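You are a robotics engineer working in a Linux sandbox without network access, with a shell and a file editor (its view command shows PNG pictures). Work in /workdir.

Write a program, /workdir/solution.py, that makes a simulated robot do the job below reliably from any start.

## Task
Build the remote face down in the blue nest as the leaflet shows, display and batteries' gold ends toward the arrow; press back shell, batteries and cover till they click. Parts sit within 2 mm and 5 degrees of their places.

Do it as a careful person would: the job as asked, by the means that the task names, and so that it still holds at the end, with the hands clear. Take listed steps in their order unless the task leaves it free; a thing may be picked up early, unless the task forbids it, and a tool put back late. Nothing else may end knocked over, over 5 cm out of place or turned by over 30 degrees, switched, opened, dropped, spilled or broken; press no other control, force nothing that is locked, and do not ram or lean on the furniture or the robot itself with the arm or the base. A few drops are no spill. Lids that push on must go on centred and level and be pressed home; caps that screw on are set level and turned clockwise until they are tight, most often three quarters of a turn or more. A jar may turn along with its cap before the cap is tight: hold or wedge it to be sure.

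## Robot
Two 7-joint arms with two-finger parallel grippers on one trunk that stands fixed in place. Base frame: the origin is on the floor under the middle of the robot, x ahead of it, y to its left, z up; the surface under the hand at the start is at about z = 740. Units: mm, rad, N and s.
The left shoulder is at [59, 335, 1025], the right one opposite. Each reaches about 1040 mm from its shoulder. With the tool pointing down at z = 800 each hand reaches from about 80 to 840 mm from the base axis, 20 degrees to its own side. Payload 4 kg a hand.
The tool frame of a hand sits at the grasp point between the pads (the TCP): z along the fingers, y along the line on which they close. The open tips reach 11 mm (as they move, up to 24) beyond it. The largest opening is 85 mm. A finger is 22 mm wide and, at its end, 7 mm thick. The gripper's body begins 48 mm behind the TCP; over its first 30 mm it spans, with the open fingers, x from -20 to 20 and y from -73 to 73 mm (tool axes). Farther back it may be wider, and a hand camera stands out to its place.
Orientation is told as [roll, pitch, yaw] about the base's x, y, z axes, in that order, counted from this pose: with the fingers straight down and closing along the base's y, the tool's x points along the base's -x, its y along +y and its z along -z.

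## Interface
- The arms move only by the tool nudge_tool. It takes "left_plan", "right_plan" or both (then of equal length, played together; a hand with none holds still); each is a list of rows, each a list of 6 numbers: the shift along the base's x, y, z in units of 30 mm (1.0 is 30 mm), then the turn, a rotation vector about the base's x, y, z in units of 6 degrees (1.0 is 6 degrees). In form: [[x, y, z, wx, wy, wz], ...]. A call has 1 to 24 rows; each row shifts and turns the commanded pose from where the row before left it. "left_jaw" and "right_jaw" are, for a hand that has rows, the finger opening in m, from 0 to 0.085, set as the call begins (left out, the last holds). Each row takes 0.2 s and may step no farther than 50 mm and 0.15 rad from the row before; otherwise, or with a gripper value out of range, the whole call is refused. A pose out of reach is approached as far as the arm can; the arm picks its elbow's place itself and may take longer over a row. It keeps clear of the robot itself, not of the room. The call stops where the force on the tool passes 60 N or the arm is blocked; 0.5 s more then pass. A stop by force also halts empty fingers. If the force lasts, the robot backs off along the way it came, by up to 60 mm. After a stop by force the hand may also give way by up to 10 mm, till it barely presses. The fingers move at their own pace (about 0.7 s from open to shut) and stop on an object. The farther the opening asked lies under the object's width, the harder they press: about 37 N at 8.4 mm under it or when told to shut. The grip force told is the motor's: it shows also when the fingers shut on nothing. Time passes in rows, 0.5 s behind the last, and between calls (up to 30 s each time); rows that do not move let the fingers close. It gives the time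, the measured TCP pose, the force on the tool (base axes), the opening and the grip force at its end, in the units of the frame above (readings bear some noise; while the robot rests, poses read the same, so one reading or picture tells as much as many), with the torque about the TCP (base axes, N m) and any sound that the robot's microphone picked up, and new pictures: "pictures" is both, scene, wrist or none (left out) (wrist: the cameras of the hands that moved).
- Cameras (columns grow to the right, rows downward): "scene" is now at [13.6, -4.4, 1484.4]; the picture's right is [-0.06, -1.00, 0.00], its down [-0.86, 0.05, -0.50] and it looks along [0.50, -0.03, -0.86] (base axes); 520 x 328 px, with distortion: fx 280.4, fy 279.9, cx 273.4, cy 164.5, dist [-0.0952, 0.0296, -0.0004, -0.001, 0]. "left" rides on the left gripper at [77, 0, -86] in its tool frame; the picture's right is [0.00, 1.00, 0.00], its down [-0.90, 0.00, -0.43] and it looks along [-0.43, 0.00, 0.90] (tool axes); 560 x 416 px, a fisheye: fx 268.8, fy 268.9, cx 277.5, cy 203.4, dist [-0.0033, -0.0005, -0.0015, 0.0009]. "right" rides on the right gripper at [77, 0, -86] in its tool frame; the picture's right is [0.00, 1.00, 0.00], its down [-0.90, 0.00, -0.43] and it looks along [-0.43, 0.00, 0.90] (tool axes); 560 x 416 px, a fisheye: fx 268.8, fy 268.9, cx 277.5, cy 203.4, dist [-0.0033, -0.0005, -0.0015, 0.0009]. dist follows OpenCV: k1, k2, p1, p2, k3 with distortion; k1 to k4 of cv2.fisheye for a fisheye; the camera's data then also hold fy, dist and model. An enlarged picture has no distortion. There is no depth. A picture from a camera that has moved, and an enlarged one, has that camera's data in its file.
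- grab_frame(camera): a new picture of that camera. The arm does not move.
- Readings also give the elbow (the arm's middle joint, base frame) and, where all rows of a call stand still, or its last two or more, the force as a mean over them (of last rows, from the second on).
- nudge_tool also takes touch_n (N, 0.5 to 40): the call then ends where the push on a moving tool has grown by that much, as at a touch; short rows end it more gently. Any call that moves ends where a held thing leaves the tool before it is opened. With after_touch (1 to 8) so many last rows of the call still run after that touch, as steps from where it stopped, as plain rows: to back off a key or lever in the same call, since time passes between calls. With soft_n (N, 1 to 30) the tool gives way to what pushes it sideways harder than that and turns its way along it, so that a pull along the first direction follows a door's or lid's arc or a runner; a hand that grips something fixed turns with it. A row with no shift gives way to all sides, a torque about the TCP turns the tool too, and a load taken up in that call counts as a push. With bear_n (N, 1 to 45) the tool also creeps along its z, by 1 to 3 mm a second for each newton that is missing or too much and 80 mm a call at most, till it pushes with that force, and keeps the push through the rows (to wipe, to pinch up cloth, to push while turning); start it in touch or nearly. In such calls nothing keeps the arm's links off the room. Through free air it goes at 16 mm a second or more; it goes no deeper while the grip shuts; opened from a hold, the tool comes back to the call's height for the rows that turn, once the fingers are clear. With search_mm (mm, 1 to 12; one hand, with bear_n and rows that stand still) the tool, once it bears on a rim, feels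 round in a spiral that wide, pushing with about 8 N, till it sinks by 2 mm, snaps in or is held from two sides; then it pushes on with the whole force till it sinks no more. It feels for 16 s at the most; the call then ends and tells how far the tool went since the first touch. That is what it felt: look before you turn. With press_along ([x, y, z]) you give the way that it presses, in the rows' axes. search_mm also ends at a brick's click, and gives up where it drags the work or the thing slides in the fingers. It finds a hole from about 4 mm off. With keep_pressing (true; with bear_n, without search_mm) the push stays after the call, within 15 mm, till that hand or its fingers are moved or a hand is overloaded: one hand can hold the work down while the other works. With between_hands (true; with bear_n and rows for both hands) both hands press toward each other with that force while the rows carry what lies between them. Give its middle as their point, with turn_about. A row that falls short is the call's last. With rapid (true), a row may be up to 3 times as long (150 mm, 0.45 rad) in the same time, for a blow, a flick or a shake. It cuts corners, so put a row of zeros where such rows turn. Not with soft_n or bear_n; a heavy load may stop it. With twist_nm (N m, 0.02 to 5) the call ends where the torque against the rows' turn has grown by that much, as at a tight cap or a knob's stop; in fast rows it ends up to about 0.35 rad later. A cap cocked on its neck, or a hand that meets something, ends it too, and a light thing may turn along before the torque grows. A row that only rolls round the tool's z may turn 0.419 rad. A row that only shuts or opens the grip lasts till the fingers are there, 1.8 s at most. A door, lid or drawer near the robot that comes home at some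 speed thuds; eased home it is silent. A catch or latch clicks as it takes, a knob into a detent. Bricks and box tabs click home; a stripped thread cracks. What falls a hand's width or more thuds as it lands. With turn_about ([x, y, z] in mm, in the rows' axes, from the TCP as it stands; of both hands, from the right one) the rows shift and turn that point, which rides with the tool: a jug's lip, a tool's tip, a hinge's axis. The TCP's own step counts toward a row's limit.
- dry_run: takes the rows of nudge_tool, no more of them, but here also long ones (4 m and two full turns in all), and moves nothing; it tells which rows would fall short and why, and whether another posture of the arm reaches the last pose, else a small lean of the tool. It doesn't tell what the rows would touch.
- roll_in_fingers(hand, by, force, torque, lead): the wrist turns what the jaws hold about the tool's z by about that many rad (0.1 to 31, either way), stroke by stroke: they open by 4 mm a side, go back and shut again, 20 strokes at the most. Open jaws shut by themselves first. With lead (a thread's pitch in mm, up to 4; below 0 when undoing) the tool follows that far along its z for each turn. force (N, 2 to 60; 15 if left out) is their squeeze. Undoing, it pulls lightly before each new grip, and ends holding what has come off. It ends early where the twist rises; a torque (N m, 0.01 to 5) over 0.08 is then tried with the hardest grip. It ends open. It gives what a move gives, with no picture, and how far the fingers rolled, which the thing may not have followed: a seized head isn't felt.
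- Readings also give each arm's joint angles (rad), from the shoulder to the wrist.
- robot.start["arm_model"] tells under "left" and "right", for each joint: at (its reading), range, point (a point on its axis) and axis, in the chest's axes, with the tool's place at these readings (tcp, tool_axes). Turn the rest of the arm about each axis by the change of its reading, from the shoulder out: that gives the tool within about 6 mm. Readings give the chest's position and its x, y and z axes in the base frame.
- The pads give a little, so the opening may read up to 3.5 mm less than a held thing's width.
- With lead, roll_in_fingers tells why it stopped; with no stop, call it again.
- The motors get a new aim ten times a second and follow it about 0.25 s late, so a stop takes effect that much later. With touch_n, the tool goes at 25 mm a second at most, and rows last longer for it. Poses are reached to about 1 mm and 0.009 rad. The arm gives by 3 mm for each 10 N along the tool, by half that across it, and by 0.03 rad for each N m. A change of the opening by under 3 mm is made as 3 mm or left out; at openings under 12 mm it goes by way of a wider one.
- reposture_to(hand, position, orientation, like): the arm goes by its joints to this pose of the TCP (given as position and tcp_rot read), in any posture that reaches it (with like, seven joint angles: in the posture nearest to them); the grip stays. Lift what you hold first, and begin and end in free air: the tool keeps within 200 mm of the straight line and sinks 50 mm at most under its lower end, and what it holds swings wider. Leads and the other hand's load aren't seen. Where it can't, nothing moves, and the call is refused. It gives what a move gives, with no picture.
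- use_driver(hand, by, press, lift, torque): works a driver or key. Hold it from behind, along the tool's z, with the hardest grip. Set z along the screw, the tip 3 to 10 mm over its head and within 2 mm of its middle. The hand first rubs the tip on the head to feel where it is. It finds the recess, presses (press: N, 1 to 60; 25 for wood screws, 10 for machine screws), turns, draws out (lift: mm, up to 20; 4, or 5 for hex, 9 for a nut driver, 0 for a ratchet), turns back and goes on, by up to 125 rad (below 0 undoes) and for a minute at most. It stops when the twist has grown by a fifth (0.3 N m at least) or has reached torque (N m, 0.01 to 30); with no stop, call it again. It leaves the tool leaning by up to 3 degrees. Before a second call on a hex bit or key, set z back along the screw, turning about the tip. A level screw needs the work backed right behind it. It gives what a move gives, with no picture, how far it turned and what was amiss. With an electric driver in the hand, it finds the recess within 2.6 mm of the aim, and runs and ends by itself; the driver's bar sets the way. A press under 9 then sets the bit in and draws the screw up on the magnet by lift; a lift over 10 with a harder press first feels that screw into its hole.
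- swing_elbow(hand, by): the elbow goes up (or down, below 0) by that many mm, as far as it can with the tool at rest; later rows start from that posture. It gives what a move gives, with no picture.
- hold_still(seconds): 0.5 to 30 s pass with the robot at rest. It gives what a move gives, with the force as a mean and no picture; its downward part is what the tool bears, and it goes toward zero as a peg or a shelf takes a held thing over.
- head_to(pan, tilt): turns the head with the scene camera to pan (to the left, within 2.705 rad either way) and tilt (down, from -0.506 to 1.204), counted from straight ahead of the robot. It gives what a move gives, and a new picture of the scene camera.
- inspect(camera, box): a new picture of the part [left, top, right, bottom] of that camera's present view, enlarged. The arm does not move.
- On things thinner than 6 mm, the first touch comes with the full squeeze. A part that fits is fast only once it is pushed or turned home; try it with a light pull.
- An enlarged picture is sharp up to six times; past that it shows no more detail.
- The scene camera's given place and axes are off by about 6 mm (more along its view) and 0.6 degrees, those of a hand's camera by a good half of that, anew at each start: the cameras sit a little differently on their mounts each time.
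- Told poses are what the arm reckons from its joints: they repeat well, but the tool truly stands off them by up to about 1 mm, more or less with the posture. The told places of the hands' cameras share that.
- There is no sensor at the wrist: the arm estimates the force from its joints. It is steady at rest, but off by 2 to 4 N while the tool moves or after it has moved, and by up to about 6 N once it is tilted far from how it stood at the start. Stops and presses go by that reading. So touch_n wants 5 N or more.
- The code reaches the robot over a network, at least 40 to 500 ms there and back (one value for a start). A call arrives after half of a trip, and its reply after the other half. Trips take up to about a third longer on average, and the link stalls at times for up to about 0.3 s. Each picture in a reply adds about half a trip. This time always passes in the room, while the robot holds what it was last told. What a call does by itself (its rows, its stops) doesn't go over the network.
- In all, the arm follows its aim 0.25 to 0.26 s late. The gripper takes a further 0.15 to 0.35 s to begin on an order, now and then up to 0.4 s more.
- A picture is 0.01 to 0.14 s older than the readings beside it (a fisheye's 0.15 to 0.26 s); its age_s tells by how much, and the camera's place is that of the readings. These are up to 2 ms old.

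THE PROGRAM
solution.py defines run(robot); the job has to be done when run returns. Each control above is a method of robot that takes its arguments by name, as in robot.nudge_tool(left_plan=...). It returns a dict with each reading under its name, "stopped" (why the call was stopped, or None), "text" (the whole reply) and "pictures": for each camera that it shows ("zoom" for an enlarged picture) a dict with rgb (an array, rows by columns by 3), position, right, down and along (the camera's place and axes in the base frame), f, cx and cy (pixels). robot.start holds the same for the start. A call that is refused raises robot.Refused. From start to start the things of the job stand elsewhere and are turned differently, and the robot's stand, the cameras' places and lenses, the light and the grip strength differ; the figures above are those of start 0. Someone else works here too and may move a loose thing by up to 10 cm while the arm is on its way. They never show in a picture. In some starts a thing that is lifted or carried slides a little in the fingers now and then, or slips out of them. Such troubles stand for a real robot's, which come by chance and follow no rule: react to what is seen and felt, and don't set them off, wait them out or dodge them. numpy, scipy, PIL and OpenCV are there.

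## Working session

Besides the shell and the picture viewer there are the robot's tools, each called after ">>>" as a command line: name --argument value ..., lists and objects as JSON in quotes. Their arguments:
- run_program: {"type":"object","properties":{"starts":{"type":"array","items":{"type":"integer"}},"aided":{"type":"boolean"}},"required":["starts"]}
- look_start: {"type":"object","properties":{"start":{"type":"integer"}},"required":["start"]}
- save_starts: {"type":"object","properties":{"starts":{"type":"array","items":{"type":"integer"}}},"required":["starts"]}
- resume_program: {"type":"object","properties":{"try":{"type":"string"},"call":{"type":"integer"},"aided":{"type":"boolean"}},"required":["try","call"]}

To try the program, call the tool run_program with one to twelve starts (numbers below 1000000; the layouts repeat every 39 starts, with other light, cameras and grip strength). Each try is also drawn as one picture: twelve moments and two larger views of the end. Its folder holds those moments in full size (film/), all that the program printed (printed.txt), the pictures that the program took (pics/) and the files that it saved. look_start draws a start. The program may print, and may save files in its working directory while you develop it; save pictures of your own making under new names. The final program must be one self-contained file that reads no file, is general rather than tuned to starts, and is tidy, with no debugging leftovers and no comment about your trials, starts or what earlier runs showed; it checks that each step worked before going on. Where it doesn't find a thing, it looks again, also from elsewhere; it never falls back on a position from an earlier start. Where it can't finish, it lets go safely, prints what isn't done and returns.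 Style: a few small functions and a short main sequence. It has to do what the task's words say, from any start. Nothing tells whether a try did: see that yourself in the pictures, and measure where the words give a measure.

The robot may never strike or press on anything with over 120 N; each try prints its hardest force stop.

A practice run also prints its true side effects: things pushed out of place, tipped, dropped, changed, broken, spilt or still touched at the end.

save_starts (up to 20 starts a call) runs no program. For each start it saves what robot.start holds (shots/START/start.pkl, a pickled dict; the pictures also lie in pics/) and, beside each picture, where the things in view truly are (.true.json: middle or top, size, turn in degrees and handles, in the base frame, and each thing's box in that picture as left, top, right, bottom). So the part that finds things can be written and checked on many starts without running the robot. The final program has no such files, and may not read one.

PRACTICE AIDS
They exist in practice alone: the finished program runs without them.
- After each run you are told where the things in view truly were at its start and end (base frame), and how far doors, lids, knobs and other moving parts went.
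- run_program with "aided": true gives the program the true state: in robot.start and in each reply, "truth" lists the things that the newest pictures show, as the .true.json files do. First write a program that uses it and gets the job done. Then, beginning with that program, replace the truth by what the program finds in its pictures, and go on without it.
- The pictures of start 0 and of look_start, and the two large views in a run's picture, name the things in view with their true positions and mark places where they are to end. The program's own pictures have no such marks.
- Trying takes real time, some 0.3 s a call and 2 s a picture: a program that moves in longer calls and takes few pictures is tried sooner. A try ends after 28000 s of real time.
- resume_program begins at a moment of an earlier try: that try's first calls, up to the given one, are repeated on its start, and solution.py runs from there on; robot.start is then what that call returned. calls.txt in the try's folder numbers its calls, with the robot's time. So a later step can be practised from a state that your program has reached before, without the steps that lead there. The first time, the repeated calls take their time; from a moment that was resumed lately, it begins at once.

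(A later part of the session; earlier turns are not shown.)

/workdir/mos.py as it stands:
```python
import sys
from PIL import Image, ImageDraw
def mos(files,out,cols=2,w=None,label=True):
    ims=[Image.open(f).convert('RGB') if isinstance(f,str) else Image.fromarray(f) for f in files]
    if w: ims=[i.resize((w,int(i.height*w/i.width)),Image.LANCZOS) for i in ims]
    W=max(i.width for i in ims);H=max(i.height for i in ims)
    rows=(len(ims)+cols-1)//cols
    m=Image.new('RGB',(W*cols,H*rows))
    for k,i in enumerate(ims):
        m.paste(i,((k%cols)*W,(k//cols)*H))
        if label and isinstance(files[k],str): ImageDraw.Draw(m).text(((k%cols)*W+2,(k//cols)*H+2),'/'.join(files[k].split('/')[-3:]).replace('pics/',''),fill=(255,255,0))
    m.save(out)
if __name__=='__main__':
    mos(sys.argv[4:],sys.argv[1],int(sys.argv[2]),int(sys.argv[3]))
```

```bash
cd /workdir && cat src/1_shapes.py src/2_vision.py
```

```text
"""Builds the remote control in the blue nest, in the order of the leaflet.

Lengths are in mm, angles in degrees, poses are 4 x 4 matrices in the base frame. A part's frame has x toward the
end that goes to the arrow, z up and its origin in the middle of its underside. A hand's frame sits at the TCP, with
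z up along the gripper, y along the closing line and the camera toward -x.
"""
from dataclasses import dataclass, field
from itertools import product

import cv2
import numpy as np
from numpy.linalg import inv, norm
from scipy.spatial.transform import Rotation

TABLE = 740.0

# ---------------------------------------------------------------- poses


def pose(x=0.0, y=0.0, z=0.0, yaw=0.0, pitch=0.0, roll=0.0):
    T = np.eye(4)
    T[:3, :3] = Rotation.from_euler('xyz', [roll, pitch, yaw], degrees=True).as_matrix()
    T[:3, 3] = x, y, z
    return T


def six(T):
    """The arguments of pose() that give T."""
    return np.r_[T[:3, 3], Rotation.from_matrix(T[:3, :3]).as_euler('xyz', degrees=True)[::-1]]


def carried(T, points):
    return np.asarray(points, float) @ T[:3, :3].T + T[:3, 3]


def raised(T, by):
    return pose(z=by) @ T


def tilt(T):
    return np.degrees(np.arccos(np.clip(T[2, 2], -1, 1)))


def tip(opening):
    """How far the fingertips reach below the TCP."""
    return 57.5 * np.cos(np.arcsin((opening - 11) / 115)) - 33.0


# ---------------------------------------------------------------- the parts, as seen from above
# An edge sample is x, y, lower z, upper z, the outward normal's x and y, and 1 if the inside is the lighter side,
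# -1 if it is the darker one, 0 if that varies.


def line(a, b, low, high, shade, step=3.0):
    a, b = np.array(a, float), np.array(b, float)
    count = max(1, round(norm(b - a) / step))
    dx, dy = (b - a) / norm(b - a)
    return [(*(a + (b - a) * (i + 0.5) / count), low, high, dy, -dx, shade) for i in range(count)]


def rect(x0, x1, y0, y1, low, high, shade, corner=0.7, step=3.0):
    (x0, x1), (y0, y1) = sorted((x0, x1)), sorted((y0, y1))
    cx, cy = min(corner, (x1 - x0) / 4), min(corner, (y1 - y0) / 4)
    sides = (((x0 + cx, y0), (x1 - cx, y0)), ((x1, y0 + cy), (x1, y1 - cy)),
             ((x1 - cx, y1), (x0 + cx, y1)), ((x0, y1 - cy), (x0, y0 + cy)))
    return [s for a, b in sides if norm(np.subtract(a, b)) > 1.5 for s in line(a, b, low, high, shade, step)]


def disc(x, y, radius, low, high, shade, count=8):
    turns = np.arange(count) * 2 * np.pi / count
    return [(x + radius * c, y + radius * s, low, high, c, s, shade) for c, s in zip(np.cos(turns), np.sin(turns))]


def hole(samples):
    return [(x, y, low, high, -nx, -ny, shade) for x, y, low, high, nx, ny, shade in samples]


def spots(xs, ys, z):
    return [(x, y, z) for x, y in product(xs, ys)]


def nest_edges():
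    found = rect(-94.6, 94.6, -44.7, 44.7, -12, -2.7, 0, 3, 4)
    for a, b, c in (((87.3, -8.5), (94, 0), (87.3, 8.5)), ((11.8, -43.2), (41, -37), (11.8, -30.8))):
        found += line(a, b, -2, -2, 1, 2) + line(b, c, -2, -2, 1, 2) + line(c, a, -2, -2, 1, 2)
    return found


def front_edges():
    found = rect(-76.55, 76.55, -25.3, 25.3, 0, 4.6, 1, 6, 4)
    keys = [(26.83, 64.15, -15.2, 15.2), (5.03, 18.11, -6.54, 6.54)]
    for side in (1, -1):
        keys += [(5.03, 18.11, 10.87 * side, 19.46 * side), (-8.3, -1.5, 1.2 * side, 16.75 * side)]
    keys += [(x - 3.2, x + 3.2, y - 5.47, y + 5.47) for x in (-18.39, -29.19, -39.99) for y in (-12.76, 0, 12.76)]
    return found + [s for key in keys for s in hole(rect(*key, 0, 2, 1, 1, 4))]


def keypad_edges():
    rows = [(24.7, (-15.18, 0, 15.18)), (8.2, (-9, 9))] + [(x, (-12.78, 0, 12.78)) for x in (-5.3, -16.1, -26.9)]
    dots = [s for x, ys in rows for y in ys for s in disc(x, y, 1.93, 6, 6, -1)]
    return dots + rect(-33.3, 33.7, -21.25, 21.25, 4, 6, 0, 4)


def board_edges():
    found = rect(-69.5, 65.45, -21.45, 21.45, 0, 1.2, 0, 1) + rect(23.54, 35.66, -6.06, 6.06, 1.2, 2.7, 0, 1, 2)
    found += disc(4.56, 0, 4, 1.2, 12.1, 0)
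    for side in (1, -1):
        found += rect(-56.7, -49.6, 9 * side, 15 * side, 1.3, 1.3, 0, 0.7, 2)
        found += hole(disc(-62.4, 12.9 * side, 1.95, 0, 1.2, 0))
    return found


def back_edges():
    found = [(x, y, 0, 16.2 if x > -10 else 10.4, *rest) for x, y, _, _, *rest in
             rect(-76.5, 76.5, -25.3, 25.3, 0, 0, 1, 6, 4)]
    for side in (1, -1):
        found += hole(rect(-68.66, -23.28, 6.28 * side, 17.66 * side, 10.6, 10.6, 1, 3, 4))
    found += rect(-63.45, -62.15, -4.16, 4.16, 10.6, 10.6, -1, 0.5, 2)
    found += rect(-29.99, -28.69, -4.16, 4.16, 10.6, 10.6, -1, 0.5, 2)
    found += rect(-33.5, -25.18, -0.65, 0.65, 10.6, 10.6, -1, 0.5, 2)
    return found + rect(12.1, 48, -16, 16, 16.8, 16.8, 0, 1, 4)


def battery_edges():
    found = line((-20, -5.25), (20, -5.25), 0, 0, 0, 2) + line((20, 5.25), (-20, 5.25), 0, 0, 0, 2)
    for turn in np.radians(np.linspace(-45, 45, 7)):
        y, z = 5.25 * np.sin(turn), 5.25 * np.cos(turn)
        found += [(12.3, y, z, z, -1, 0, 1), (21.6, y, -z, z, 1, 0, 0), (-22.0, y, -z, z, -1, 0, 0)]
    return found


@dataclass(eq=False)
class Shape:
    """size: half length, half width, height. colours: points on it by the colour that they have.
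    twin: it looks and fits the same after half a turn. rolls: it is a cylinder about x, with its origin on the axis."""
    size: tuple
    edges: list
    colours: dict
    twin: bool = False
    rolls: bool = False

    def __post_init__(self):
        self.edges = np.array(self.edges, float)


NEST = Shape((94.6, 44.7, 4), nest_edges(),
             {'blue': spots(range(-80, 81, 20), (-30, 0, 30), -2), 'gold': [(90, 0, -2), (17, -37, -2), (24, -37, -2)]})
FRONT = Shape((76.55, 25.3, 4.6), front_edges(),
              {'white': spots((-70, -62, -54, 22, 70), (-17, 0, 17), 2) + spots((35, 55), (-20, 20), 2)})
DISPLAY = Shape((22, 19, 4.5), rect(-22, 22, -19, 19, 2, 4.5, 0, 2) + rect(-13, 20.1, -16, 16, 4.5, 4.5, 0, 1, 2)
                + rect(-20.1, -15, -15, 15, 4.5, 4.5, 1, 0.7, 2), {'orange': spots([-17.5], range(-12, 13, 4), 4.5)})
KEYPAD = Shape((33.5, 21.25, 6), keypad_edges(), {'grey': spots((-21.5, -10.7, 1.5, 16), (-16, -6, 6, 16), 6)})
WINDOW = Shape((2, 9, 11), rect(-2, 2, -9, 9, 0, 10.7, 0, 1, 1), {'red': spots([0], range(-6, 7, 3), 7)}, twin=True)
FALLEN_WINDOW = Shape((5.5, 9, 4), rect(-5.5, 5.5, -9, 9, 0, 3.7, 0, 1, 1), {'red': spots((-3, 3), (-6, 0, 6), 3)},
                      twin=True)
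BOARD = Shape((69.5, 21.45, 1.2), board_edges(), {'green': spots((-42, -28, -14, 16, 44, 58), (-16, 8, 16), 1.2)})
BACK = Shape((76.5, 25.3, 16.8), back_edges(),
             {'white': spots((-3, 6, 55, 68), (-16, 0, 16), 16.8) + spots((-72, -55, -40, -18), [0], 10.6)})
BATTERY = Shape((22.25, 5.25, 5.25), battery_edges(), {'gold': spots((15, 19), [0], 2), 'green': spots((-16, -4, 8), [0], 2)},
                rolls=True)
COVER = Shape((31.3, 25.05, 6.2), rect(-31.3, 31.3, -25.05, 25.05, 0, 5.6, 1, 6, 2),
              {'white': spots((-25, -8, 8, 25), (-19, 0, 19), 6.2)}, twin=True)


# ---------------------------------------------------------------- seeing


def soft(value, low, high):
    return np.clip((value - low) / (high - low), 0, 1)


def sample(image, pixels):
    return cv2.remap(image, pixels.astype(np.float32), None, cv2.INTER_LINEAR, borderMode=cv2.BORDER_REPLICATE)


class View:
    """An enlarged picture, with the camera that took it and, for a hand's camera, the arm."""

    def __init__(self, picture, arm=None):
        self.arm, self.rgb = arm, picture['rgb']
        self.focal, self.centre = picture['f'], np.array([picture['cx'], picture['cy']])
        self.told = camera_pose(picture)
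        self.light = cv2.GaussianBlur(np.log(self.rgb.astype(np.float32) + 8), (0, 0), 1.0)
        if arm:
            self.hand, self.opening = self.told @ inv(arm.mount), arm.opening

    @property
    def camera(self):
        return self.told @ self.arm.camera_error if self.arm else self.told

    def pixels(self, points):
        seen = carried(inv(self.camera), points)
        return self.centre + self.focal * seen[..., :2] / np.maximum(seen[..., 2:], 1)

    def shows(self, points):
        """Which points lie in the picture and not behind the gripper."""
        pixels = self.pixels(points)
        clear = ((pixels > 4) & (pixels < np.array(self.rgb.shape[1::-1]) - 5)).all(-1)
        if self.arm:
            eye = carried(inv(self.hand), self.camera[:3, 3])
            ray = carried(inv(self.hand), points) - eye
            for x in (-12, 12):
                share = (x - eye[0]) / np.maximum(ray[..., 0], 1e-3)
                gap, z = self.opening / 2 - abs(eye[1] + share * ray[..., 1]), eye[2] + share * ray[..., 2]
                clear &= (share > 1) | (z < -tip(self.opening) - 1) | (gap > np.where(z > 15, 8, 0.7)) & (z < 42)
        return clear

    def tints(self):
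        """Red and blue against green, and lightness, all counted from the table's."""
        red, green, blue = np.moveaxis(self.light, 2, 0)
        tints = np.dstack([red - green, blue - green, (red + green + blue) / 3])
        table = tints[(abs(tints[..., 0] + 0.18) < 0.1) & (abs(tints[..., 1] + 0.1) < 0.07)]
        return tints - (np.median(table, 0) if len(table) > 3000 else [-0.18, -0.1, np.median(tints[..., 2])])


def camera_pose(picture):
    left, _, right = np.linalg.svd(np.column_stack([picture['right'], picture['down'], picture['along']]))
    T = pose(*picture['position'])
    T[:3, :3] = left @ right
    return T


def colour_share(tints, colour):
    """From 0 to 1, how surely the tints are of that colour."""
    red, blue, light = np.moveaxis(tints, -1, 0)
    tests = {
        'table': lambda: soft(np.hypot(red, blue), 0.11, 0.07),
        'white': lambda: soft(np.hypot(red - 0.15, blue - 0.1), 0.11, 0.06) * soft(light, -0.3, 0.1),
        'grey': lambda: soft(np.hypot(red - 0.09, blue - 0.16), 0.1, 0.05) * soft(light, -0.3, -0.05),
        'blue': lambda: soft(blue - red, 0.25, 0.45) * soft(blue, 0.2, 0.3),
        'green': lambda: soft(red + blue, -0.05, -0.25) * soft(red, 0.1, 0),
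        'gold': lambda: soft(red - blue, 0.4, 0.7) * soft(2 * red + 1.6 * blue, 0.1, -0.1),
        'orange': lambda: soft(red - blue, 0.3, 0.55) * soft(red, 0.3, 0.4) * soft(2 * red + 1.6 * blue, 0, 0.2),
        'red': lambda: soft(red, 0.3, 0.55) * soft(blue, -0.1, 0.05)}
    return tests[colour]().astype(np.float32)


def outline(shape, T, eye):
    """The edge samples as they stand out for an eye: points, tangents (both in the part's frame) and shades."""
    eye = carried(inv(T), eye)
    roll = pose(roll=np.degrees(np.arctan2(-eye[1], eye[2])) if shape.rolls else 0)[:3, :3]
    eye = eye @ roll
    x, y, low, high, nx, ny, shade = shape.edges.T
    z = np.where(nx * (eye[0] - x) + ny * (eye[1] - y) > 0, low, high)
    return np.c_[x, y, z] @ roll.T, np.c_[-ny, nx, 0 * nx] @ roll.T, shade


def match(view, shape, T, reach):
    """Seeks each edge sample within reach of where T puts it. Gives the samples in view, the pixels at which they
    were found, their normals per mm and how clear they were."""
    points, tangents, shade = outline(shape, T, view.camera[:3, 3])
    shown = view.shows(carried(T, points))
    if shown.sum() < 3:
        return np.zeros((0, 3)), np.zeros((0, 2)), np.zeros((0, 2)), np.zeros(0)
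    points, tangents, shade = points[shown], tangents[shown], shade[shown]
    pixels = view.pixels(carried(T, points))
    along = view.pixels(carried(T, points + tangents)) - pixels
    along /= norm(along, axis=1, keepdims=True)
    inward = np.c_[along[:, 1], -along[:, 0]]
    scale = view.focal / carried(inv(view.camera) @ T, points)[:, 2].clip(20)
    span = int(reach * np.median(scale)) + 3
    steps = np.arange(-span, span + 1)
    tracks = pixels[:, None] + inward[:, None] * steps[:, None]
    profile = sum(sample(view.light, tracks + aside * along[:, None]) for aside in (-1.5, 0, 1.5)) / 3
    slope = (profile[:, 2:] - profile[:, :-2]) / 2
    strength = np.where(shade[:, None] == 0, norm(slope, axis=2) / 1.5, slope.mean(2) * shade[:, None])
    before, here, after = strength[:, :-2], strength[:, 1:-1], strength[:, 2:]
    peaks = np.sqrt(here.clip(0, 0.15)) * (here >= before) * (here >= after)
    best = np.arange(len(points)), (peaks * np.exp(-(steps[2:-2] / span) ** 2)).argmax(1)
    before, here, after = before[best], here[best], after[best]
    shift = steps[2:-2][best[1]] + np.clip((before - after) / np.minimum(before - 2 * here + after, -1e-6) / 2, -0.5, 0.5)
    return points, pixels + inward * shift[:, None], inward / scale[:, None], soft(peaks[best] ** 2, 0.008, 0.03)


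def misses(view, T, matched):
    """By how many mm the samples miss the edges that were found."""
    points, pixels, normals, _ = matched
    return ((view.pixels(carried(T, points)) - pixels) * normals).sum(1)


def solve(errors, weights, start, doubt, slack):
    """Least squares that ignores errors far beyond slack, with a pull of the unknowns toward 0 within doubt."""
    x, doubt = np.array(start, float), np.array(doubt, float)
    now = errors(x)
    slopes = np.column_stack([(errors(x + step) - now) / 0.01 for step in np.eye(len(x)) * 0.01])
    for widen in (4, 2, 1, 1):
        trust = weights / (1 + (now / slack / widen) ** 2) / (slack + 0.25) ** 2
        step = -np.linalg.solve((slopes.T * trust) @ slopes + np.diag(doubt ** -2.0), (slopes.T * trust) @ now + x / doubt ** 2)
        x, now = x + step, now + slopes @ step
    return x


def fit(views, shape, guess, reaches=(3, 2, 1.2, 0.7, 0.5), doubt=(5, 5, 5, 5, 5, 5)):
    """The pose that lays the shape's edges on those in the views, and the share of them that then agree."""
    x = np.zeros(6)
    for reach in reaches:
        matches = [match(view, shape, guess @ pose(*x), reach) for view in views]

        def errors(x):
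            T = guess @ pose(*x)
            return np.concatenate([misses(view, T, matched) for view, matched in zip(views, matches)])
        weights = np.concatenate([matched[3] for matched in matches])
        x = solve(errors, weights, x, doubt, reach / 3)
    agree = weights * soft(abs(errors(x)), 0.7, 0.35)
    return guess @ pose(*x), agree.sum() / max(len(agree), len(shape.edges) / 2)


def colour_score(views, shape, T):
    """How well the colours at T are those of the shape."""
    scores = []
    for colour, points in shape.colours.items():
        points = carried(T, points)
        shares = [colour_share(sample(view.tints(), view.pixels(points)[None])[0], colour)[view.shows(points)] for view in views]
        scores.append(max(share.sum() / len(points) for share in shares))
    return np.mean(scores)


class Plan:
    """A view redrawn from straight above at 1 mm a pixel, with how strongly edges run in each of 16 directions."""
    HALF, LEVEL = 330, TABLE + 11

    def __init__(self, view, allowed):
        self.view = view
        ray = view.camera[:3, :3] @ [*(np.array(view.rgb.shape[1::-1]) / 2 - view.centre) / view.focal, 1]
        self.corner = (view.camera[:3, 3] + ray * (self.LEVEL - view.camera[2, 3]) / ray[2])[:2] - self.HALF
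        cells = np.moveaxis(np.mgrid[:2 * self.HALF, :2 * self.HALF], 0, 2)
        points = np.dstack([cells + self.corner, np.full(cells.shape[:2], self.LEVEL)])
        pixels, self.shown = view.pixels(points), view.shows(points)
        self.allowed = self.shown & allowed(points)
        self.tints = sample(view.tints(), pixels)
        light = sample(view.light, pixels)
        slope = np.stack([cv2.Sobel(light, -1, 0, 1), cv2.Sobel(light, -1, 1, 0)], -1) / 8
        steepest = np.take_along_axis(slope, norm(slope, axis=3).argmax(2)[..., None, None], 2)[:, :, 0]
        self.edges = np.stack([self.directions(slope.mean(2), False), self.directions(steepest, True)])

    def directions(self, slope, either_way):
        size = norm(slope, axis=2)
        clear, layers = soft(size, 0.015, 0.06) * self.shown, []
        for turn in np.arange(16) * np.pi / 8:
            facing = -(slope @ np.float32([np.cos(turn), np.sin(turn)])) / (size + 1e-6)
            layer = clear * soft(abs(facing) if either_way else facing, 0.8, 0.96)
            layers.append(cv2.GaussianBlur(cv2.dilate(layer, np.ones((3, 3))), (0, 0), 1.0))
        return np.stack(layers)

    def search(self, shape, count=3):
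        """The likeliest level poses of the shape, with their scores."""
        size = 2 * self.HALF
        shares = {colour: cv2.blur(colour_share(self.tints, colour) * self.allowed, (3, 3)) for colour in shape.colours}
        main, anchor = next(iter(shape.colours.items()))
        anchor = np.mean(anchor, 0)[:2]
        blot = max(3, int(np.ptp(shape.colours[main], axis=0).min(initial=99, where=[True, True, False])))
        cells = 2 * np.argwhere(cv2.blur(shares[main], (blot, blot))[::2, ::2] > 0.3)
        if not len(cells):
            return []
        cells = cells[::1 + len(cells) // 8000] @ [size, 1]
        edges = shape.edges[::1 + len(shape.edges) // 100]
        yaws = np.arange(0, 180 if shape.twin else 360, np.clip(250 / max(shape.size[:2]), 4, 10))
        scores = np.zeros((len(yaws), len(cells)))
        for score, yaw in zip(scores, yaws):
            turn = pose(yaw=yaw)[:2, :2]

            def taken(image, points, layers=0):
                offsets = np.round((points[:, :2] - anchor) @ turn.T).astype(int) @ [size, 1] + layers * size * size
                return image.ravel().take(cells[:, None] + offsets, mode='clip').mean(1)
            facing = np.degrees(np.arctan2(edges[:, 5], edges[:, 4])) + yaw + 180 * (edges[:, 6] < 0)
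            score += taken(self.edges, edges, np.round(facing / 22.5).astype(int) % 16 + 16 * (edges[:, 6] == 0))
            score += sum(taken(shares[c], np.array(p)) for c, p in shape.colours.items()) / len(shares) / 2
        found = []
        for _ in range(count):
            i, j = np.unravel_index(scores.argmax(), scores.shape)
            at = pose(*(self.corner + divmod(cells[j], size)), self.LEVEL - shape.edges[:, 3].mean(), yaws[i])
            found.append((scores[i, j], at @ pose(*-anchor)))
            near = np.hypot(cells // size - cells[j] // size, cells % size - cells[j] % size) < 12
            scores[np.ix_(abs((yaws - yaws[i] + 180) % 360 - 180) < 30, near)] = 0
        return found
```

```bash
cd /workdir && cat dev/off.py dev/arm0.py dev/exp_full.py dev/exp_survey.py; cat /tmp/t1.py; cat show.py
```

```text
"""offline helpers: load the real source without the task, and logged pictures as Views"""
import sys, glob, pickle, time
sys.path.insert(0,'/workdir')
for f in ('1_shapes','2_vision'): exec(open(f'/workdir/src/{f}.py').read())
from truth import truth
from mos import mos
np.set_printoptions(suppress=True,linewidth=200,precision=2)
MOUNT=pose(-77,0,86); MOUNT[:3,:3]=np.array([[0,1,0],[.9026,0,.4305],[.4305,0,-.9026]]).T
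class FakeArm:
    def __init__(s): s.mount=MOUNT; s.camera_error=np.eye(4); s.opening=85
def views(path,arms=None,keep=lambda z:True):
    arms=arms or {'left':FakeArm(),'right':FakeArm()}; V=[]
    for z in pickle.load(open(path,'rb')):
        if not keep(z): continue
        a=arms.get(z.get('hand'))
        if a: a.opening=z.get('jaw',85)
        v=View(z,a); v.z=z; V.append(v)
    return V,arms
def true_nest(s):
    b1=max([t for t in truth(s%39) if t['name']=='small battery'],key=lambda t:t['centre'][1])
    return pose(b1['centre'][0]+48,b1['centre'][1]+215.7,752)
def draw(v,items,reach=None):
    im=np.clip(v.rgb*(235/np.percentile(v.rgb,99.5)),0,255).astype(np.uint8).copy()
    for shape,T in items:
        P=carried(T,outline(shape,T,v.camera[:3,3])[0])
        for u in v.pixels(P[v.shows(P)]): cv2.circle(im,(int(u[0]*16),int(u[1]*16)),12,(255,0,0),-1,cv2.LINE_AA,4)
    return im
SH={'front shell':FRONT,'back shell':BACK,'rubber keypad':KEYPAD,'display':DISPLAY,'circuit board':BOARD,'battery cover':COVER,'infrared window':WINDOW,'small battery':BATTERY}
import pickle
import numpy as np
from scipy.spatial.transform import Rotation as Rot

TABLE = 740.0
def pose(x=0, y=0, z=0, yaw=0, pitch=0, roll=0):
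    T = np.eye(4)
    T[:3, :3] = Rot.from_euler('xyz', [roll, pitch, yaw], degrees=True).as_matrix()
    T[:3, 3] = x, y, z
    return T
inv = np.linalg.inv
def moved(T, P):
    return np.asarray(P, float) @ T[:3, :3].T + T[:3, 3]
def six(T):
    return np.r_[T[:3, 3], Rot.from_matrix(T[:3, :3]).as_euler('xyz', degrees=True)[::-1]]
def tip(width):
    t = np.arcsin((width - 11) / 115)
    return 11 + 57.5 * (np.cos(t) - 0.7654)
LOG = []
class Arm:
    def __init__(self, robot, name):
        self.robot, self.name = robot, name
        self.side = 1 if name == 'left' else -1
        self.shoulder = np.array([60.0, 330.0 * self.side, 1025.0])
        self.read(robot.start)
        self.aim = self.pose.copy()
    def read(self, reply):
        self.reply = reply
        self.pose = pose(*reply[self.name + '_position'], *np.degrees(reply[self.name + '_tcp_rot'])[::-1])
        self.width = reply[self.name + '_grip_width']
        self.force = np.array(reply[self.name + '_wrist_force'])
        return reply
    def heading(self, T):
        wrist = moved(T, [0, 0, 309.5]) - self.shoulder
        bearing = np.degrees(np.arctan2(wrist[1], wrist[0]))
        return bearing, (self.side * (six(T)[3] - bearing) + 15) % 360 - 15
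    def stretch(self, T):
        return np.linalg.norm(moved(T, [0, 0, 309.5]) - self.shoulder)
    def reaches(self, T):
        return 300 < self.stretch(T) < 725 and 12 < self.heading(T)[1] < 315
    def rows(self, T, step=45.0):
        a, b = six(self.aim), six(T)
        for v, U in ((a, self.aim), (b, T)):
            bearing, turn = self.heading(U)
            v[3] = bearing + self.side * turn
        n = int(np.ceil(max(np.linalg.norm(b[:3] - a[:3]) / step, np.linalg.norm(b[3:] - a[3:]) / 7.5, 1e-6)))
        way = [pose(*(a + np.round((b - a) * i / n, 1))) for i in range(n + 1)]
        self.way = way
        return [[*(Q[:3, 3] - P[:3, 3]) / 30, *Rot.from_matrix(Q[:3, :3] @ P[:3, :3].T).as_rotvec(degrees=True) / 6] for P, Q in zip(way, way[1:])]
    def move(self, T=None, jaw=None, step=45.0, rest=0, **more):
        T = self.aim if T is None else T
        rows = self.rows(T, step) + [[0.0] * 6] * rest
        if jaw is not None:
            more[self.name + '_jaw'] = float(np.clip(jaw, 0, 85)) / 1000
        self.aim = self.way[-1]
        for i in range(0, len(rows), 24):
            reply = self.read(self.robot.nudge_tool(**{self.name + '_plan': rows[i:i + 24]}, **more))
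            if reply['stopped']:
                a, b = self.way[0][:3, 3], self.way[-1][:3, 3]
                t = (self.pose[:3, 3] - a) @ (b - a) / max((b - a) @ (b - a), 1e-6)
                self.aim = self.way[int(np.clip(round(t * (len(self.way) - 1)), 0, len(self.way) - 1))].copy()
                self.aim[:3, 3] = a + t * (b - a)
                break
        return reply
    def say(s, tag=''):
        r = s.reply; h = s.name
        print(tag, 't', r['time'], six(s.pose).round(1), 'F', r[h+'_wrist_force'], 'T', r[h+'_wrist_torque'], 'w', r[h+'_grip_width'], r[h+'_finger_force'], 'q7', r[h+'_joint angles'][6], (r['stopped'] or '')[:75],
              [l for l in r['text'].split('\n') if ':' not in l or 'sound' in l or 'hear' in l or 'click' in l] or '')
    def zoom(s, pt, size, tag=''):
        ax = s.pose[:3, :3] @ np.array([[0, 1, 0], [.9026, 0, .4305], [.4305, 0, -.9026]]).T
        v = ax.T @ (np.array(pt) - moved(s.pose, [-77, 0, 86])); r = np.hypot(v[0], v[1]); th = np.arctan2(r, v[2])
        k = s.robot.start['pictures'].get(s.name) or dict(f=268.8, cx=277.5, cy=203.4)
        half = max(47, 269 * np.arctan(size / 2 / np.linalg.norm(v)))
        u = k['cx'] + k['f'] * th * v[0] / max(r, 1e-9); w = k['cy'] + k['f'] * th * v[1] / max(r, 1e-9)
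        o = s.robot.inspect(camera=s.name, box=[int(max(0, u - half)), int(max(0, w - half)), int(min(560, u + half)), int(min(416, w + half))])
        z = dict(o['pictures']['zoom']); z.update(tag=tag, hand=s.name, H=s.pose.copy(), truth=o.get('truth'), jaw=s.width)
        LOG.append(z); return z
def save(): pickle.dump(LOG, open('log.pkl', 'wb'))
def things(reply, name): return [t for t in reply['truth'] if t['name'] == name]
def tpose(t, flip=0):
    return pose(*t['centre'][:2], t['foot_top_z'][0], t['yaw'] + 90 + flip)
def up(T, d): return pose(z=d) @ T
def tr(reply, name):
    for t in things(reply, name): print('     truth', name, t['centre'], t['yaw'], t['tilt'], t['foot_top_z'])
np.set_printoptions(suppress=True, linewidth=200, precision=2)
def carry(a, name, P, G, W, D, open_by=6, squeeze=4, last=10, rel=5, force=6):
    G = G @ pose(z=tip(W))
    if not (a.reaches(P @ G) and a.reaches(D @ G)):
        G = G @ pose(yaw=180)
    print('==', name, np.round([a.heading(P @ G)[1], a.stretch(P @ G), a.heading(D @ G)[1], a.stretch(D @ G)]), six(D @ G))
    a.move(pose(z=max(0, 860 - a.aim[2, 3])) @ a.aim)
    a.move(up(P @ G, 70), jaw=W + open_by)
    a.move(up(P @ G, 8), rest=2)
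    a.move(P @ G, step=3, touch_n=6); a.say('down')
    a.move(jaw=max(0, W - squeeze), rest=5); a.say('shut')
    a.move(up(P @ G, 70), step=15, rest=2)
    a.move(up(D @ G, 70)); a.move(up(D @ G, last), step=20, rest=3); a.say('hover')
    z = a.zoom(moved(a.pose, [0, 0, -22]), 170 if W > 45 or 'circ' in name else 90, name + ' hover'); tr(z, name)
    a.move(up(D @ G, -3), step=1.5, touch_n=force); a.say('set')
    z = a.zoom(moved(a.pose, [0, 0, -22]), 170 if W > 45 or 'circ' in name else 90, name + ' set'); tr(z, name)
    a.move(jaw=W + rel, rest=4); a.say('open')
    a.move(up(a.aim, 30), step=10, rest=2)
    z = a.zoom(D[:3, 3], 170 if W > 45 or 'circ' in name else 90, name + ' done'); tr(z, name)
    return G
def press(a, name, D, force, yaw=0):
    T = D @ pose(z=tip(0), yaw=yaw)
    a.move(up(T, 25), jaw=0, rest=3); a.move(up(T, 6), step=10)
    a.move(up(T, -15), step=1, touch_n=force); a.say('press'); print(a.reply['text'].split('\n')[:3])
    z = a.zoom(D[:3, 3], 170, name + ' pressed'); tr(z, name)
    a.move(up(T, 25), step=10)
def run(robot):
    L, R = Arm(robot, 'left'), Arm(robot, 'right')
    S = robot.start
    T = lambda n, k=0: tpose(things(S, n)[k])
    b = max(things(S, 'small battery'), key=lambda t: t['centre'][1])
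    N = pose(b['centre'][0] + 48, b['centre'][1] + 215.7, 752)
    def park(a): a.move(pose(z=max(0, 880 - a.aim[2, 3])) @ a.aim); a.move(pose(400, 380 * a.side, 950, 40 * a.side))
    try:
        park(R)
        carry(L, 'front shell', T('front shell'), pose(0, 0, .5), 50.6, N)
        carry(L, 'display', T('display'), pose(-13, 0, 1), 38, N @ pose(45.5, 0, 0))
        carry(L, 'rubber keypad', T('rubber keypad'), pose(0, 0, 1.5), 42.5, N @ pose(-13.1, 0, -1.5))
        park(L)
        carry(R, 'infrared window', T('infrared window'), pose(0, 0, 5.5), 18, N @ pose(72.3, 0, 2))
        park(R)
        carry(L, 'circuit board', pose(662, 87, 750, 2) @ pose(.25), pose(4.56, 0, 4), 8, N @ pose(-1, 0, 4.6), squeeze=8)
        park(L)
        carry(R, 'back shell', T('back shell'), pose(0, 0, 4), 50.6, N @ pose(0, 0, 4.6), force=10)
        press(R, 'back shell', N @ pose(10, 0, 21.4), 35)
        for k, y in ((0, 12), (1, -12)):
            t = things(S, 'small battery')[k]
            carry(R, 'small battery', pose(*t['centre']), pose(0, 0, -1.2), 10.5, N @ pose(-46, y, 15), squeeze=10)
            press(R, 'small battery', N @ pose(-46, y, 20), 25)
        carry(R, 'battery cover', T('battery cover'), pose(0, 0, .7), 50.1, N @ pose(-45, 0, 15.2), force=10)
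        press(R, 'battery cover', N @ pose(-45, 0, 21.4), 30)
        park(R)
    finally: save()
import pickle
import numpy as np
from scipy.spatial.transform import Rotation as Rot

TABLE = 740.0
def pose(x=0, y=0, z=0, yaw=0, pitch=0, roll=0):
    T = np.eye(4)
    T[:3, :3] = Rot.from_euler('xyz', [roll, pitch, yaw], degrees=True).as_matrix()
    T[:3, 3] = x, y, z
    return T
inv = np.linalg.inv
def moved(T, P):
    return np.asarray(P, float) @ T[:3, :3].T + T[:3, 3]
def six(T):
    return np.r_[T[:3, 3], Rot.from_matrix(T[:3, :3]).as_euler('xyz', degrees=True)[::-1]]
def tip(width):
    t = np.arcsin((width - 11) / 115)
    return 11 + 57.5 * (np.cos(t) - 0.7654)
LOG = []
class Arm:
    def __init__(self, robot, name):
        self.robot, self.name = robot, name
        self.side = 1 if name == 'left' else -1
        self.shoulder = np.array([60.0, 330.0 * self.side, 1025.0])
        self.read(robot.start)
        self.aim = self.pose.copy()
    def read(self, reply):
        self.reply = reply
        self.pose = pose(*reply[self.name + '_position'], *np.degrees(reply[self.name + '_tcp_rot'])[::-1])
        self.width = reply[self.name + '_grip_width']
        self.force = np.array(reply[self.name + '_wrist_force'])
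        return reply
    def heading(self, T):
        wrist = moved(T, [0, 0, 309.5]) - self.shoulder
        bearing = np.degrees(np.arctan2(wrist[1], wrist[0]))
        return bearing, (self.side * (six(T)[3] - bearing) + 15) % 360 - 15
    def stretch(self, T):
        return np.linalg.norm(moved(T, [0, 0, 309.5]) - self.shoulder)
    def reaches(self, T):
        return 300 < self.stretch(T) < 725 and 12 < self.heading(T)[1] < 315
    def rows(self, T, step=45.0):
        a, b = six(self.aim), six(T)
        for v, U in ((a, self.aim), (b, T)):
            bearing, turn = self.heading(U)
            v[3] = bearing + self.side * turn
        n = int(np.ceil(max(np.linalg.norm(b[:3] - a[:3]) / step, np.linalg.norm(b[3:] - a[3:]) / 7.5, 1e-6)))
        way = [pose(*(a + np.round((b - a) * i / n, 1))) for i in range(n + 1)]
        self.way = way
        return [[*(Q[:3, 3] - P[:3, 3]) / 30, *Rot.from_matrix(Q[:3, :3] @ P[:3, :3].T).as_rotvec(degrees=True) / 6] for P, Q in zip(way, way[1:])]
    def move(self, T=None, jaw=None, step=45.0, rest=0, **more):
        T = self.aim if T is None else T
        rows = self.rows(T, step) + [[0.0] * 6] * rest
        if jaw is not None:
            more[self.name + '_jaw'] = float(np.clip(jaw, 0, 85)) / 1000
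        self.aim = self.way[-1]
        for i in range(0, len(rows), 24):
            reply = self.read(self.robot.nudge_tool(**{self.name + '_plan': rows[i:i + 24]}, **more))
            if reply['stopped']:
                a, b = self.way[0][:3, 3], self.way[-1][:3, 3]
                t = (self.pose[:3, 3] - a) @ (b - a) / max((b - a) @ (b - a), 1e-6)
                self.aim = self.way[int(np.clip(round(t * (len(self.way) - 1)), 0, len(self.way) - 1))].copy()
                self.aim[:3, 3] = a + t * (b - a)
                break
        return reply
    def say(s, tag=''):
        r = s.reply; h = s.name
        print(tag, 't', r['time'], six(s.pose).round(1), 'F', r[h+'_wrist_force'], 'T', r[h+'_wrist_torque'], 'w', r[h+'_grip_width'], r[h+'_finger_force'], 'q7', r[h+'_joint angles'][6], (r['stopped'] or '')[:75],
              [l for l in r['text'].split('\n') if ':' not in l or 'sound' in l or 'hear' in l or 'click' in l] or '')
    def zoom(s, pt, size, tag=''):
        ax = s.pose[:3, :3] @ np.array([[0, 1, 0], [.9026, 0, .4305], [.4305, 0, -.9026]]).T
        v = ax.T @ (np.array(pt) - moved(s.pose, [-77, 0, 86])); r = np.hypot(v[0], v[1]); th = np.arctan2(r, v[2])
        k = s.robot.start['pictures'].get(s.name) or dict(f=268.8, cx=277.5, cy=203.4)
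        half = max(47, 269 * np.arctan(size / 2 / np.linalg.norm(v)))
        u = k['cx'] + k['f'] * th * v[0] / max(r, 1e-9); w = k['cy'] + k['f'] * th * v[1] / max(r, 1e-9)
        o = s.robot.inspect(camera=s.name, box=[int(max(0, u - half)), int(max(0, w - half)), int(min(560, u + half)), int(min(416, w + half))])
        z = dict(o['pictures']['zoom']); z.update(tag=tag, hand=s.name, H=s.pose.copy(), truth=o.get('truth'), jaw=s.width)
        LOG.append(z); return z
def save(): pickle.dump(LOG, open('log.pkl', 'wb'))
def things(reply, name): return [t for t in reply['truth'] if t['name'] == name]
def tpose(t, flip=0):
    return pose(*t['centre'][:2], t['foot_top_z'][0], t['yaw'] + 90 + flip)
def up(T, d): return pose(z=d) @ T
def tr(reply, name):
    for t in things(reply, name): print('     truth', name, t['centre'], t['yaw'], t['tilt'], t['foot_top_z'])
np.set_printoptions(suppress=True, linewidth=200, precision=2)
import cv2
def run(robot):
    A = [Arm(robot, 'left'), Arm(robot, 'right')]
    try:
        for a in A:
            H = pose(400, 270 * a.side, 1020, 10 * a.side)
            a.read(robot.reposture_to(hand=a.name, position=H[:3, 3].tolist(), orientation=[0, 0, np.radians(10 * a.side)], like=[-0.2, 0.25, -0.6, 1.8, 0.15, 1.2, 2.5]))
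            a.aim = H
        o = robot.inspect(camera='scene', box=[140, 10, 400, 270]); z = dict(o['pictures']['zoom']); z.update(tag='scene', truth=o.get('truth')); LOG.append(z)
        im = z['rgb'].astype(float)
        m = (im[..., 2] > 1.6 * im[..., 0] + 8) & (im[..., 2] > 1.25 * im[..., 1])
        n, lab, st, ce = cv2.connectedComponentsWithStats(cv2.morphologyEx(m.astype(np.uint8), cv2.MORPH_OPEN, np.ones((3, 3))))
        u, v = ce[1 + st[1:, 4].argmax()]
        d = z['along'] + z['right'] * (u - z['cx']) / z['f'] + z['down'] * (v - z['cy']) / z['f']
        N = z['position'] + d * (750 - z['position'][2]) / d[2]
        print('nest', N, np.sort(st[1:, 4])[::-1][:3])
        for a in A:
            for x, y in ((-190, 330), (-10, 330), (-10, 110), (-190, 110)):
                c = N[:2] + [x, y * a.side] - a.shoulder[:2]
                c *= min(1, 580 / np.linalg.norm(c))
                yaw = np.degrees(np.arctan2(c[1], c[0])) + 15 * a.side
                a.move(pose(*(c + a.shoulder[:2]), 1090, yaw) @ pose(77, 0, -86), jaw=85, rest=2)
                if a.reply['stopped'] or abs(a.reply[a.name + '_elbow'][1] - N[1]) > 520: a.say(str(a.reply[a.name + '_elbow']))
                o = robot.inspect(camera=a.name, box=[127, 0, 427, 300])
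                z = dict(o['pictures']['zoom']); z.update(tag='survey', hand=a.name, H=a.pose.copy(), truth=o.get('truth'), jaw=a.width)
                LOG.append(z)
            a.move(pose(380, 270 * a.side + N[1] / 2, 1020, 20 * a.side))
    finally: save()
exec(open('/workdir/dev/off.py').read())
for f in sorted(glob.glob('runs/02[01]_start*/log.pkl'))[:int(sys.argv[1])]:
    s=int(f.split('start')[1].split('/')[0]); V,arms=views(f); N=true_nest(s)
    t0=time.time()
    ok=lambda p:(p[...,0]>N[0,3]-390)&(abs(p[...,1]-N[1,3])<600)&((p[...,0]<N[0,3]+150)|(abs(p[...,1]-N[1,3])>250))
    PL=[Plan(v,ok) for v in V[1:]]; t1=time.time()
    TT={(t['name'],tuple(t['centre'])):t for v in V for t in v.z['truth']}
    print(s,'plans',round(t1-t0,1))
    for name,sh in [('nest',NEST)]+list(SH.items()):
        t1=time.time()
        C=sorted([(sc,i,T) for i,p in enumerate(PL) for sc,T in p.search(sh)],key=lambda c:-c[0])
        tt=[t for t in TT.values() if t['name']==name] or [dict(centre=N[:3,3],yaw=-90,tilt=0)]
        def good(T): return any(norm(T[:2,3]-t['centre'][:2])<14 and abs((six(T)[3]-t['yaw']-90+(90 if sh.twin else 180))%(180 if sh.twin else 360)-(90 if sh.twin else 180))<15 for t in tt)
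        print('   ',name.ljust(16),f'{time.time()-t1:.1f}s tilt',tt[0]['tilt'],' '.join(f"{sc:.2f}{'+' if good(T) else '-'}" for sc,i,T in C[:9]))
import pickle,sys
import numpy as np, cv2
from mos import mos
run=sys.argv[1]; L=pickle.load(open(f'runs/{run}/log.pkl','rb'))
cols=int(sys.argv[2]); w=int(sys.argv[3])
sel=sys.argv[4:]
def g(i,z):
    im=np.clip(z['rgb']*(235/np.percentile(z['rgb'],99.5)),0,255).astype(np.uint8).copy()
    cv2.putText(im,f"{i} {z.get('tag','')}",(4,20),0,0.7,(255,255,0),2); return im
idx=[]
for s in sel:
    if ':' in s: a,b=s.split(':'); idx+=list(range(len(L)))[int(a or 0):int(b) if b else None]
    elif s.lstrip('-').isdigit(): idx.append(int(s))
    else: idx+=[i for i,z in enumerate(L) if s in z.get('tag','')]
mos([g(i,L[i]) for i in idx or range(len(L))],'/tmp/m.png',cols,w)
```

```bash
cd /workdir && python show.py 021_start39 3 460 && cat truth.py && python truth.py 0
```

```text
import json,glob,sys
def truth(s):
    out={}
    for c in ['scene','left','right']:
        try: d=json.load(open(f'shots/{s}/pics/000_{c}.true.json'))
        except: continue
        for t in d['things']:
            out[(t['name'],tuple(t['centre']))]=t
    return sorted(out.values(),key=lambda t:t['name'])
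if __name__=='__main__':
  for s in map(int,sys.argv[1:]):
    print('start',s)
    for t in truth(s):
        print('  ',t['name'].ljust(16),t['centre'],t['size'],t['yaw'],t['tilt'],t['foot_top_z'],{k:v for k,v in t.items() if k not in('name','centre','size','yaw','tilt','foot_top_z','box')} or '')
start 0
   back shell       [674.0, -80.0, 753.0] [50.0, 153.0, 17.0] -85.0 0 [744.0, 761.0] 
   battery cover    [702.0, -355.0, 743.0] [50.0, 63.0, 6.0] 117.0 0 [740.0, 746.0] 
   circuit board    [653.0, 429.0, 750.0] [43.0, 138.0, 12.0] -125.0 3 [740.0, 761.0] 
   display          [725.0, 275.0, 754.0] [38.0, 44.0, 5.0] -90.0 1 [752.0, 757.0] 
   front shell      [703.0, 242.0, 757.0] [50.0, 153.0, 8.0] 122.0 0 [752.0, 761.0] 
   infrared window  [676.0, -205.0, 749.0] [18.0, 4.0, 11.0] -86.0 0 [744.0, 755.0] 
   rubber keypad    [466.0, 88.0, 743.0] [42.0, 67.0, 6.0] 180.0 0 [740.0, 746.0] 
   small battery    [627.0, -156.0, 757.0] [10.0, 44.0, 10.0] -90.0 10 [751.0, 763.0] 
   small battery    [627.0, -231.0, 757.0] [10.0, 44.0, 10.0] -90.0 10 [751.0, 763.0] 
```

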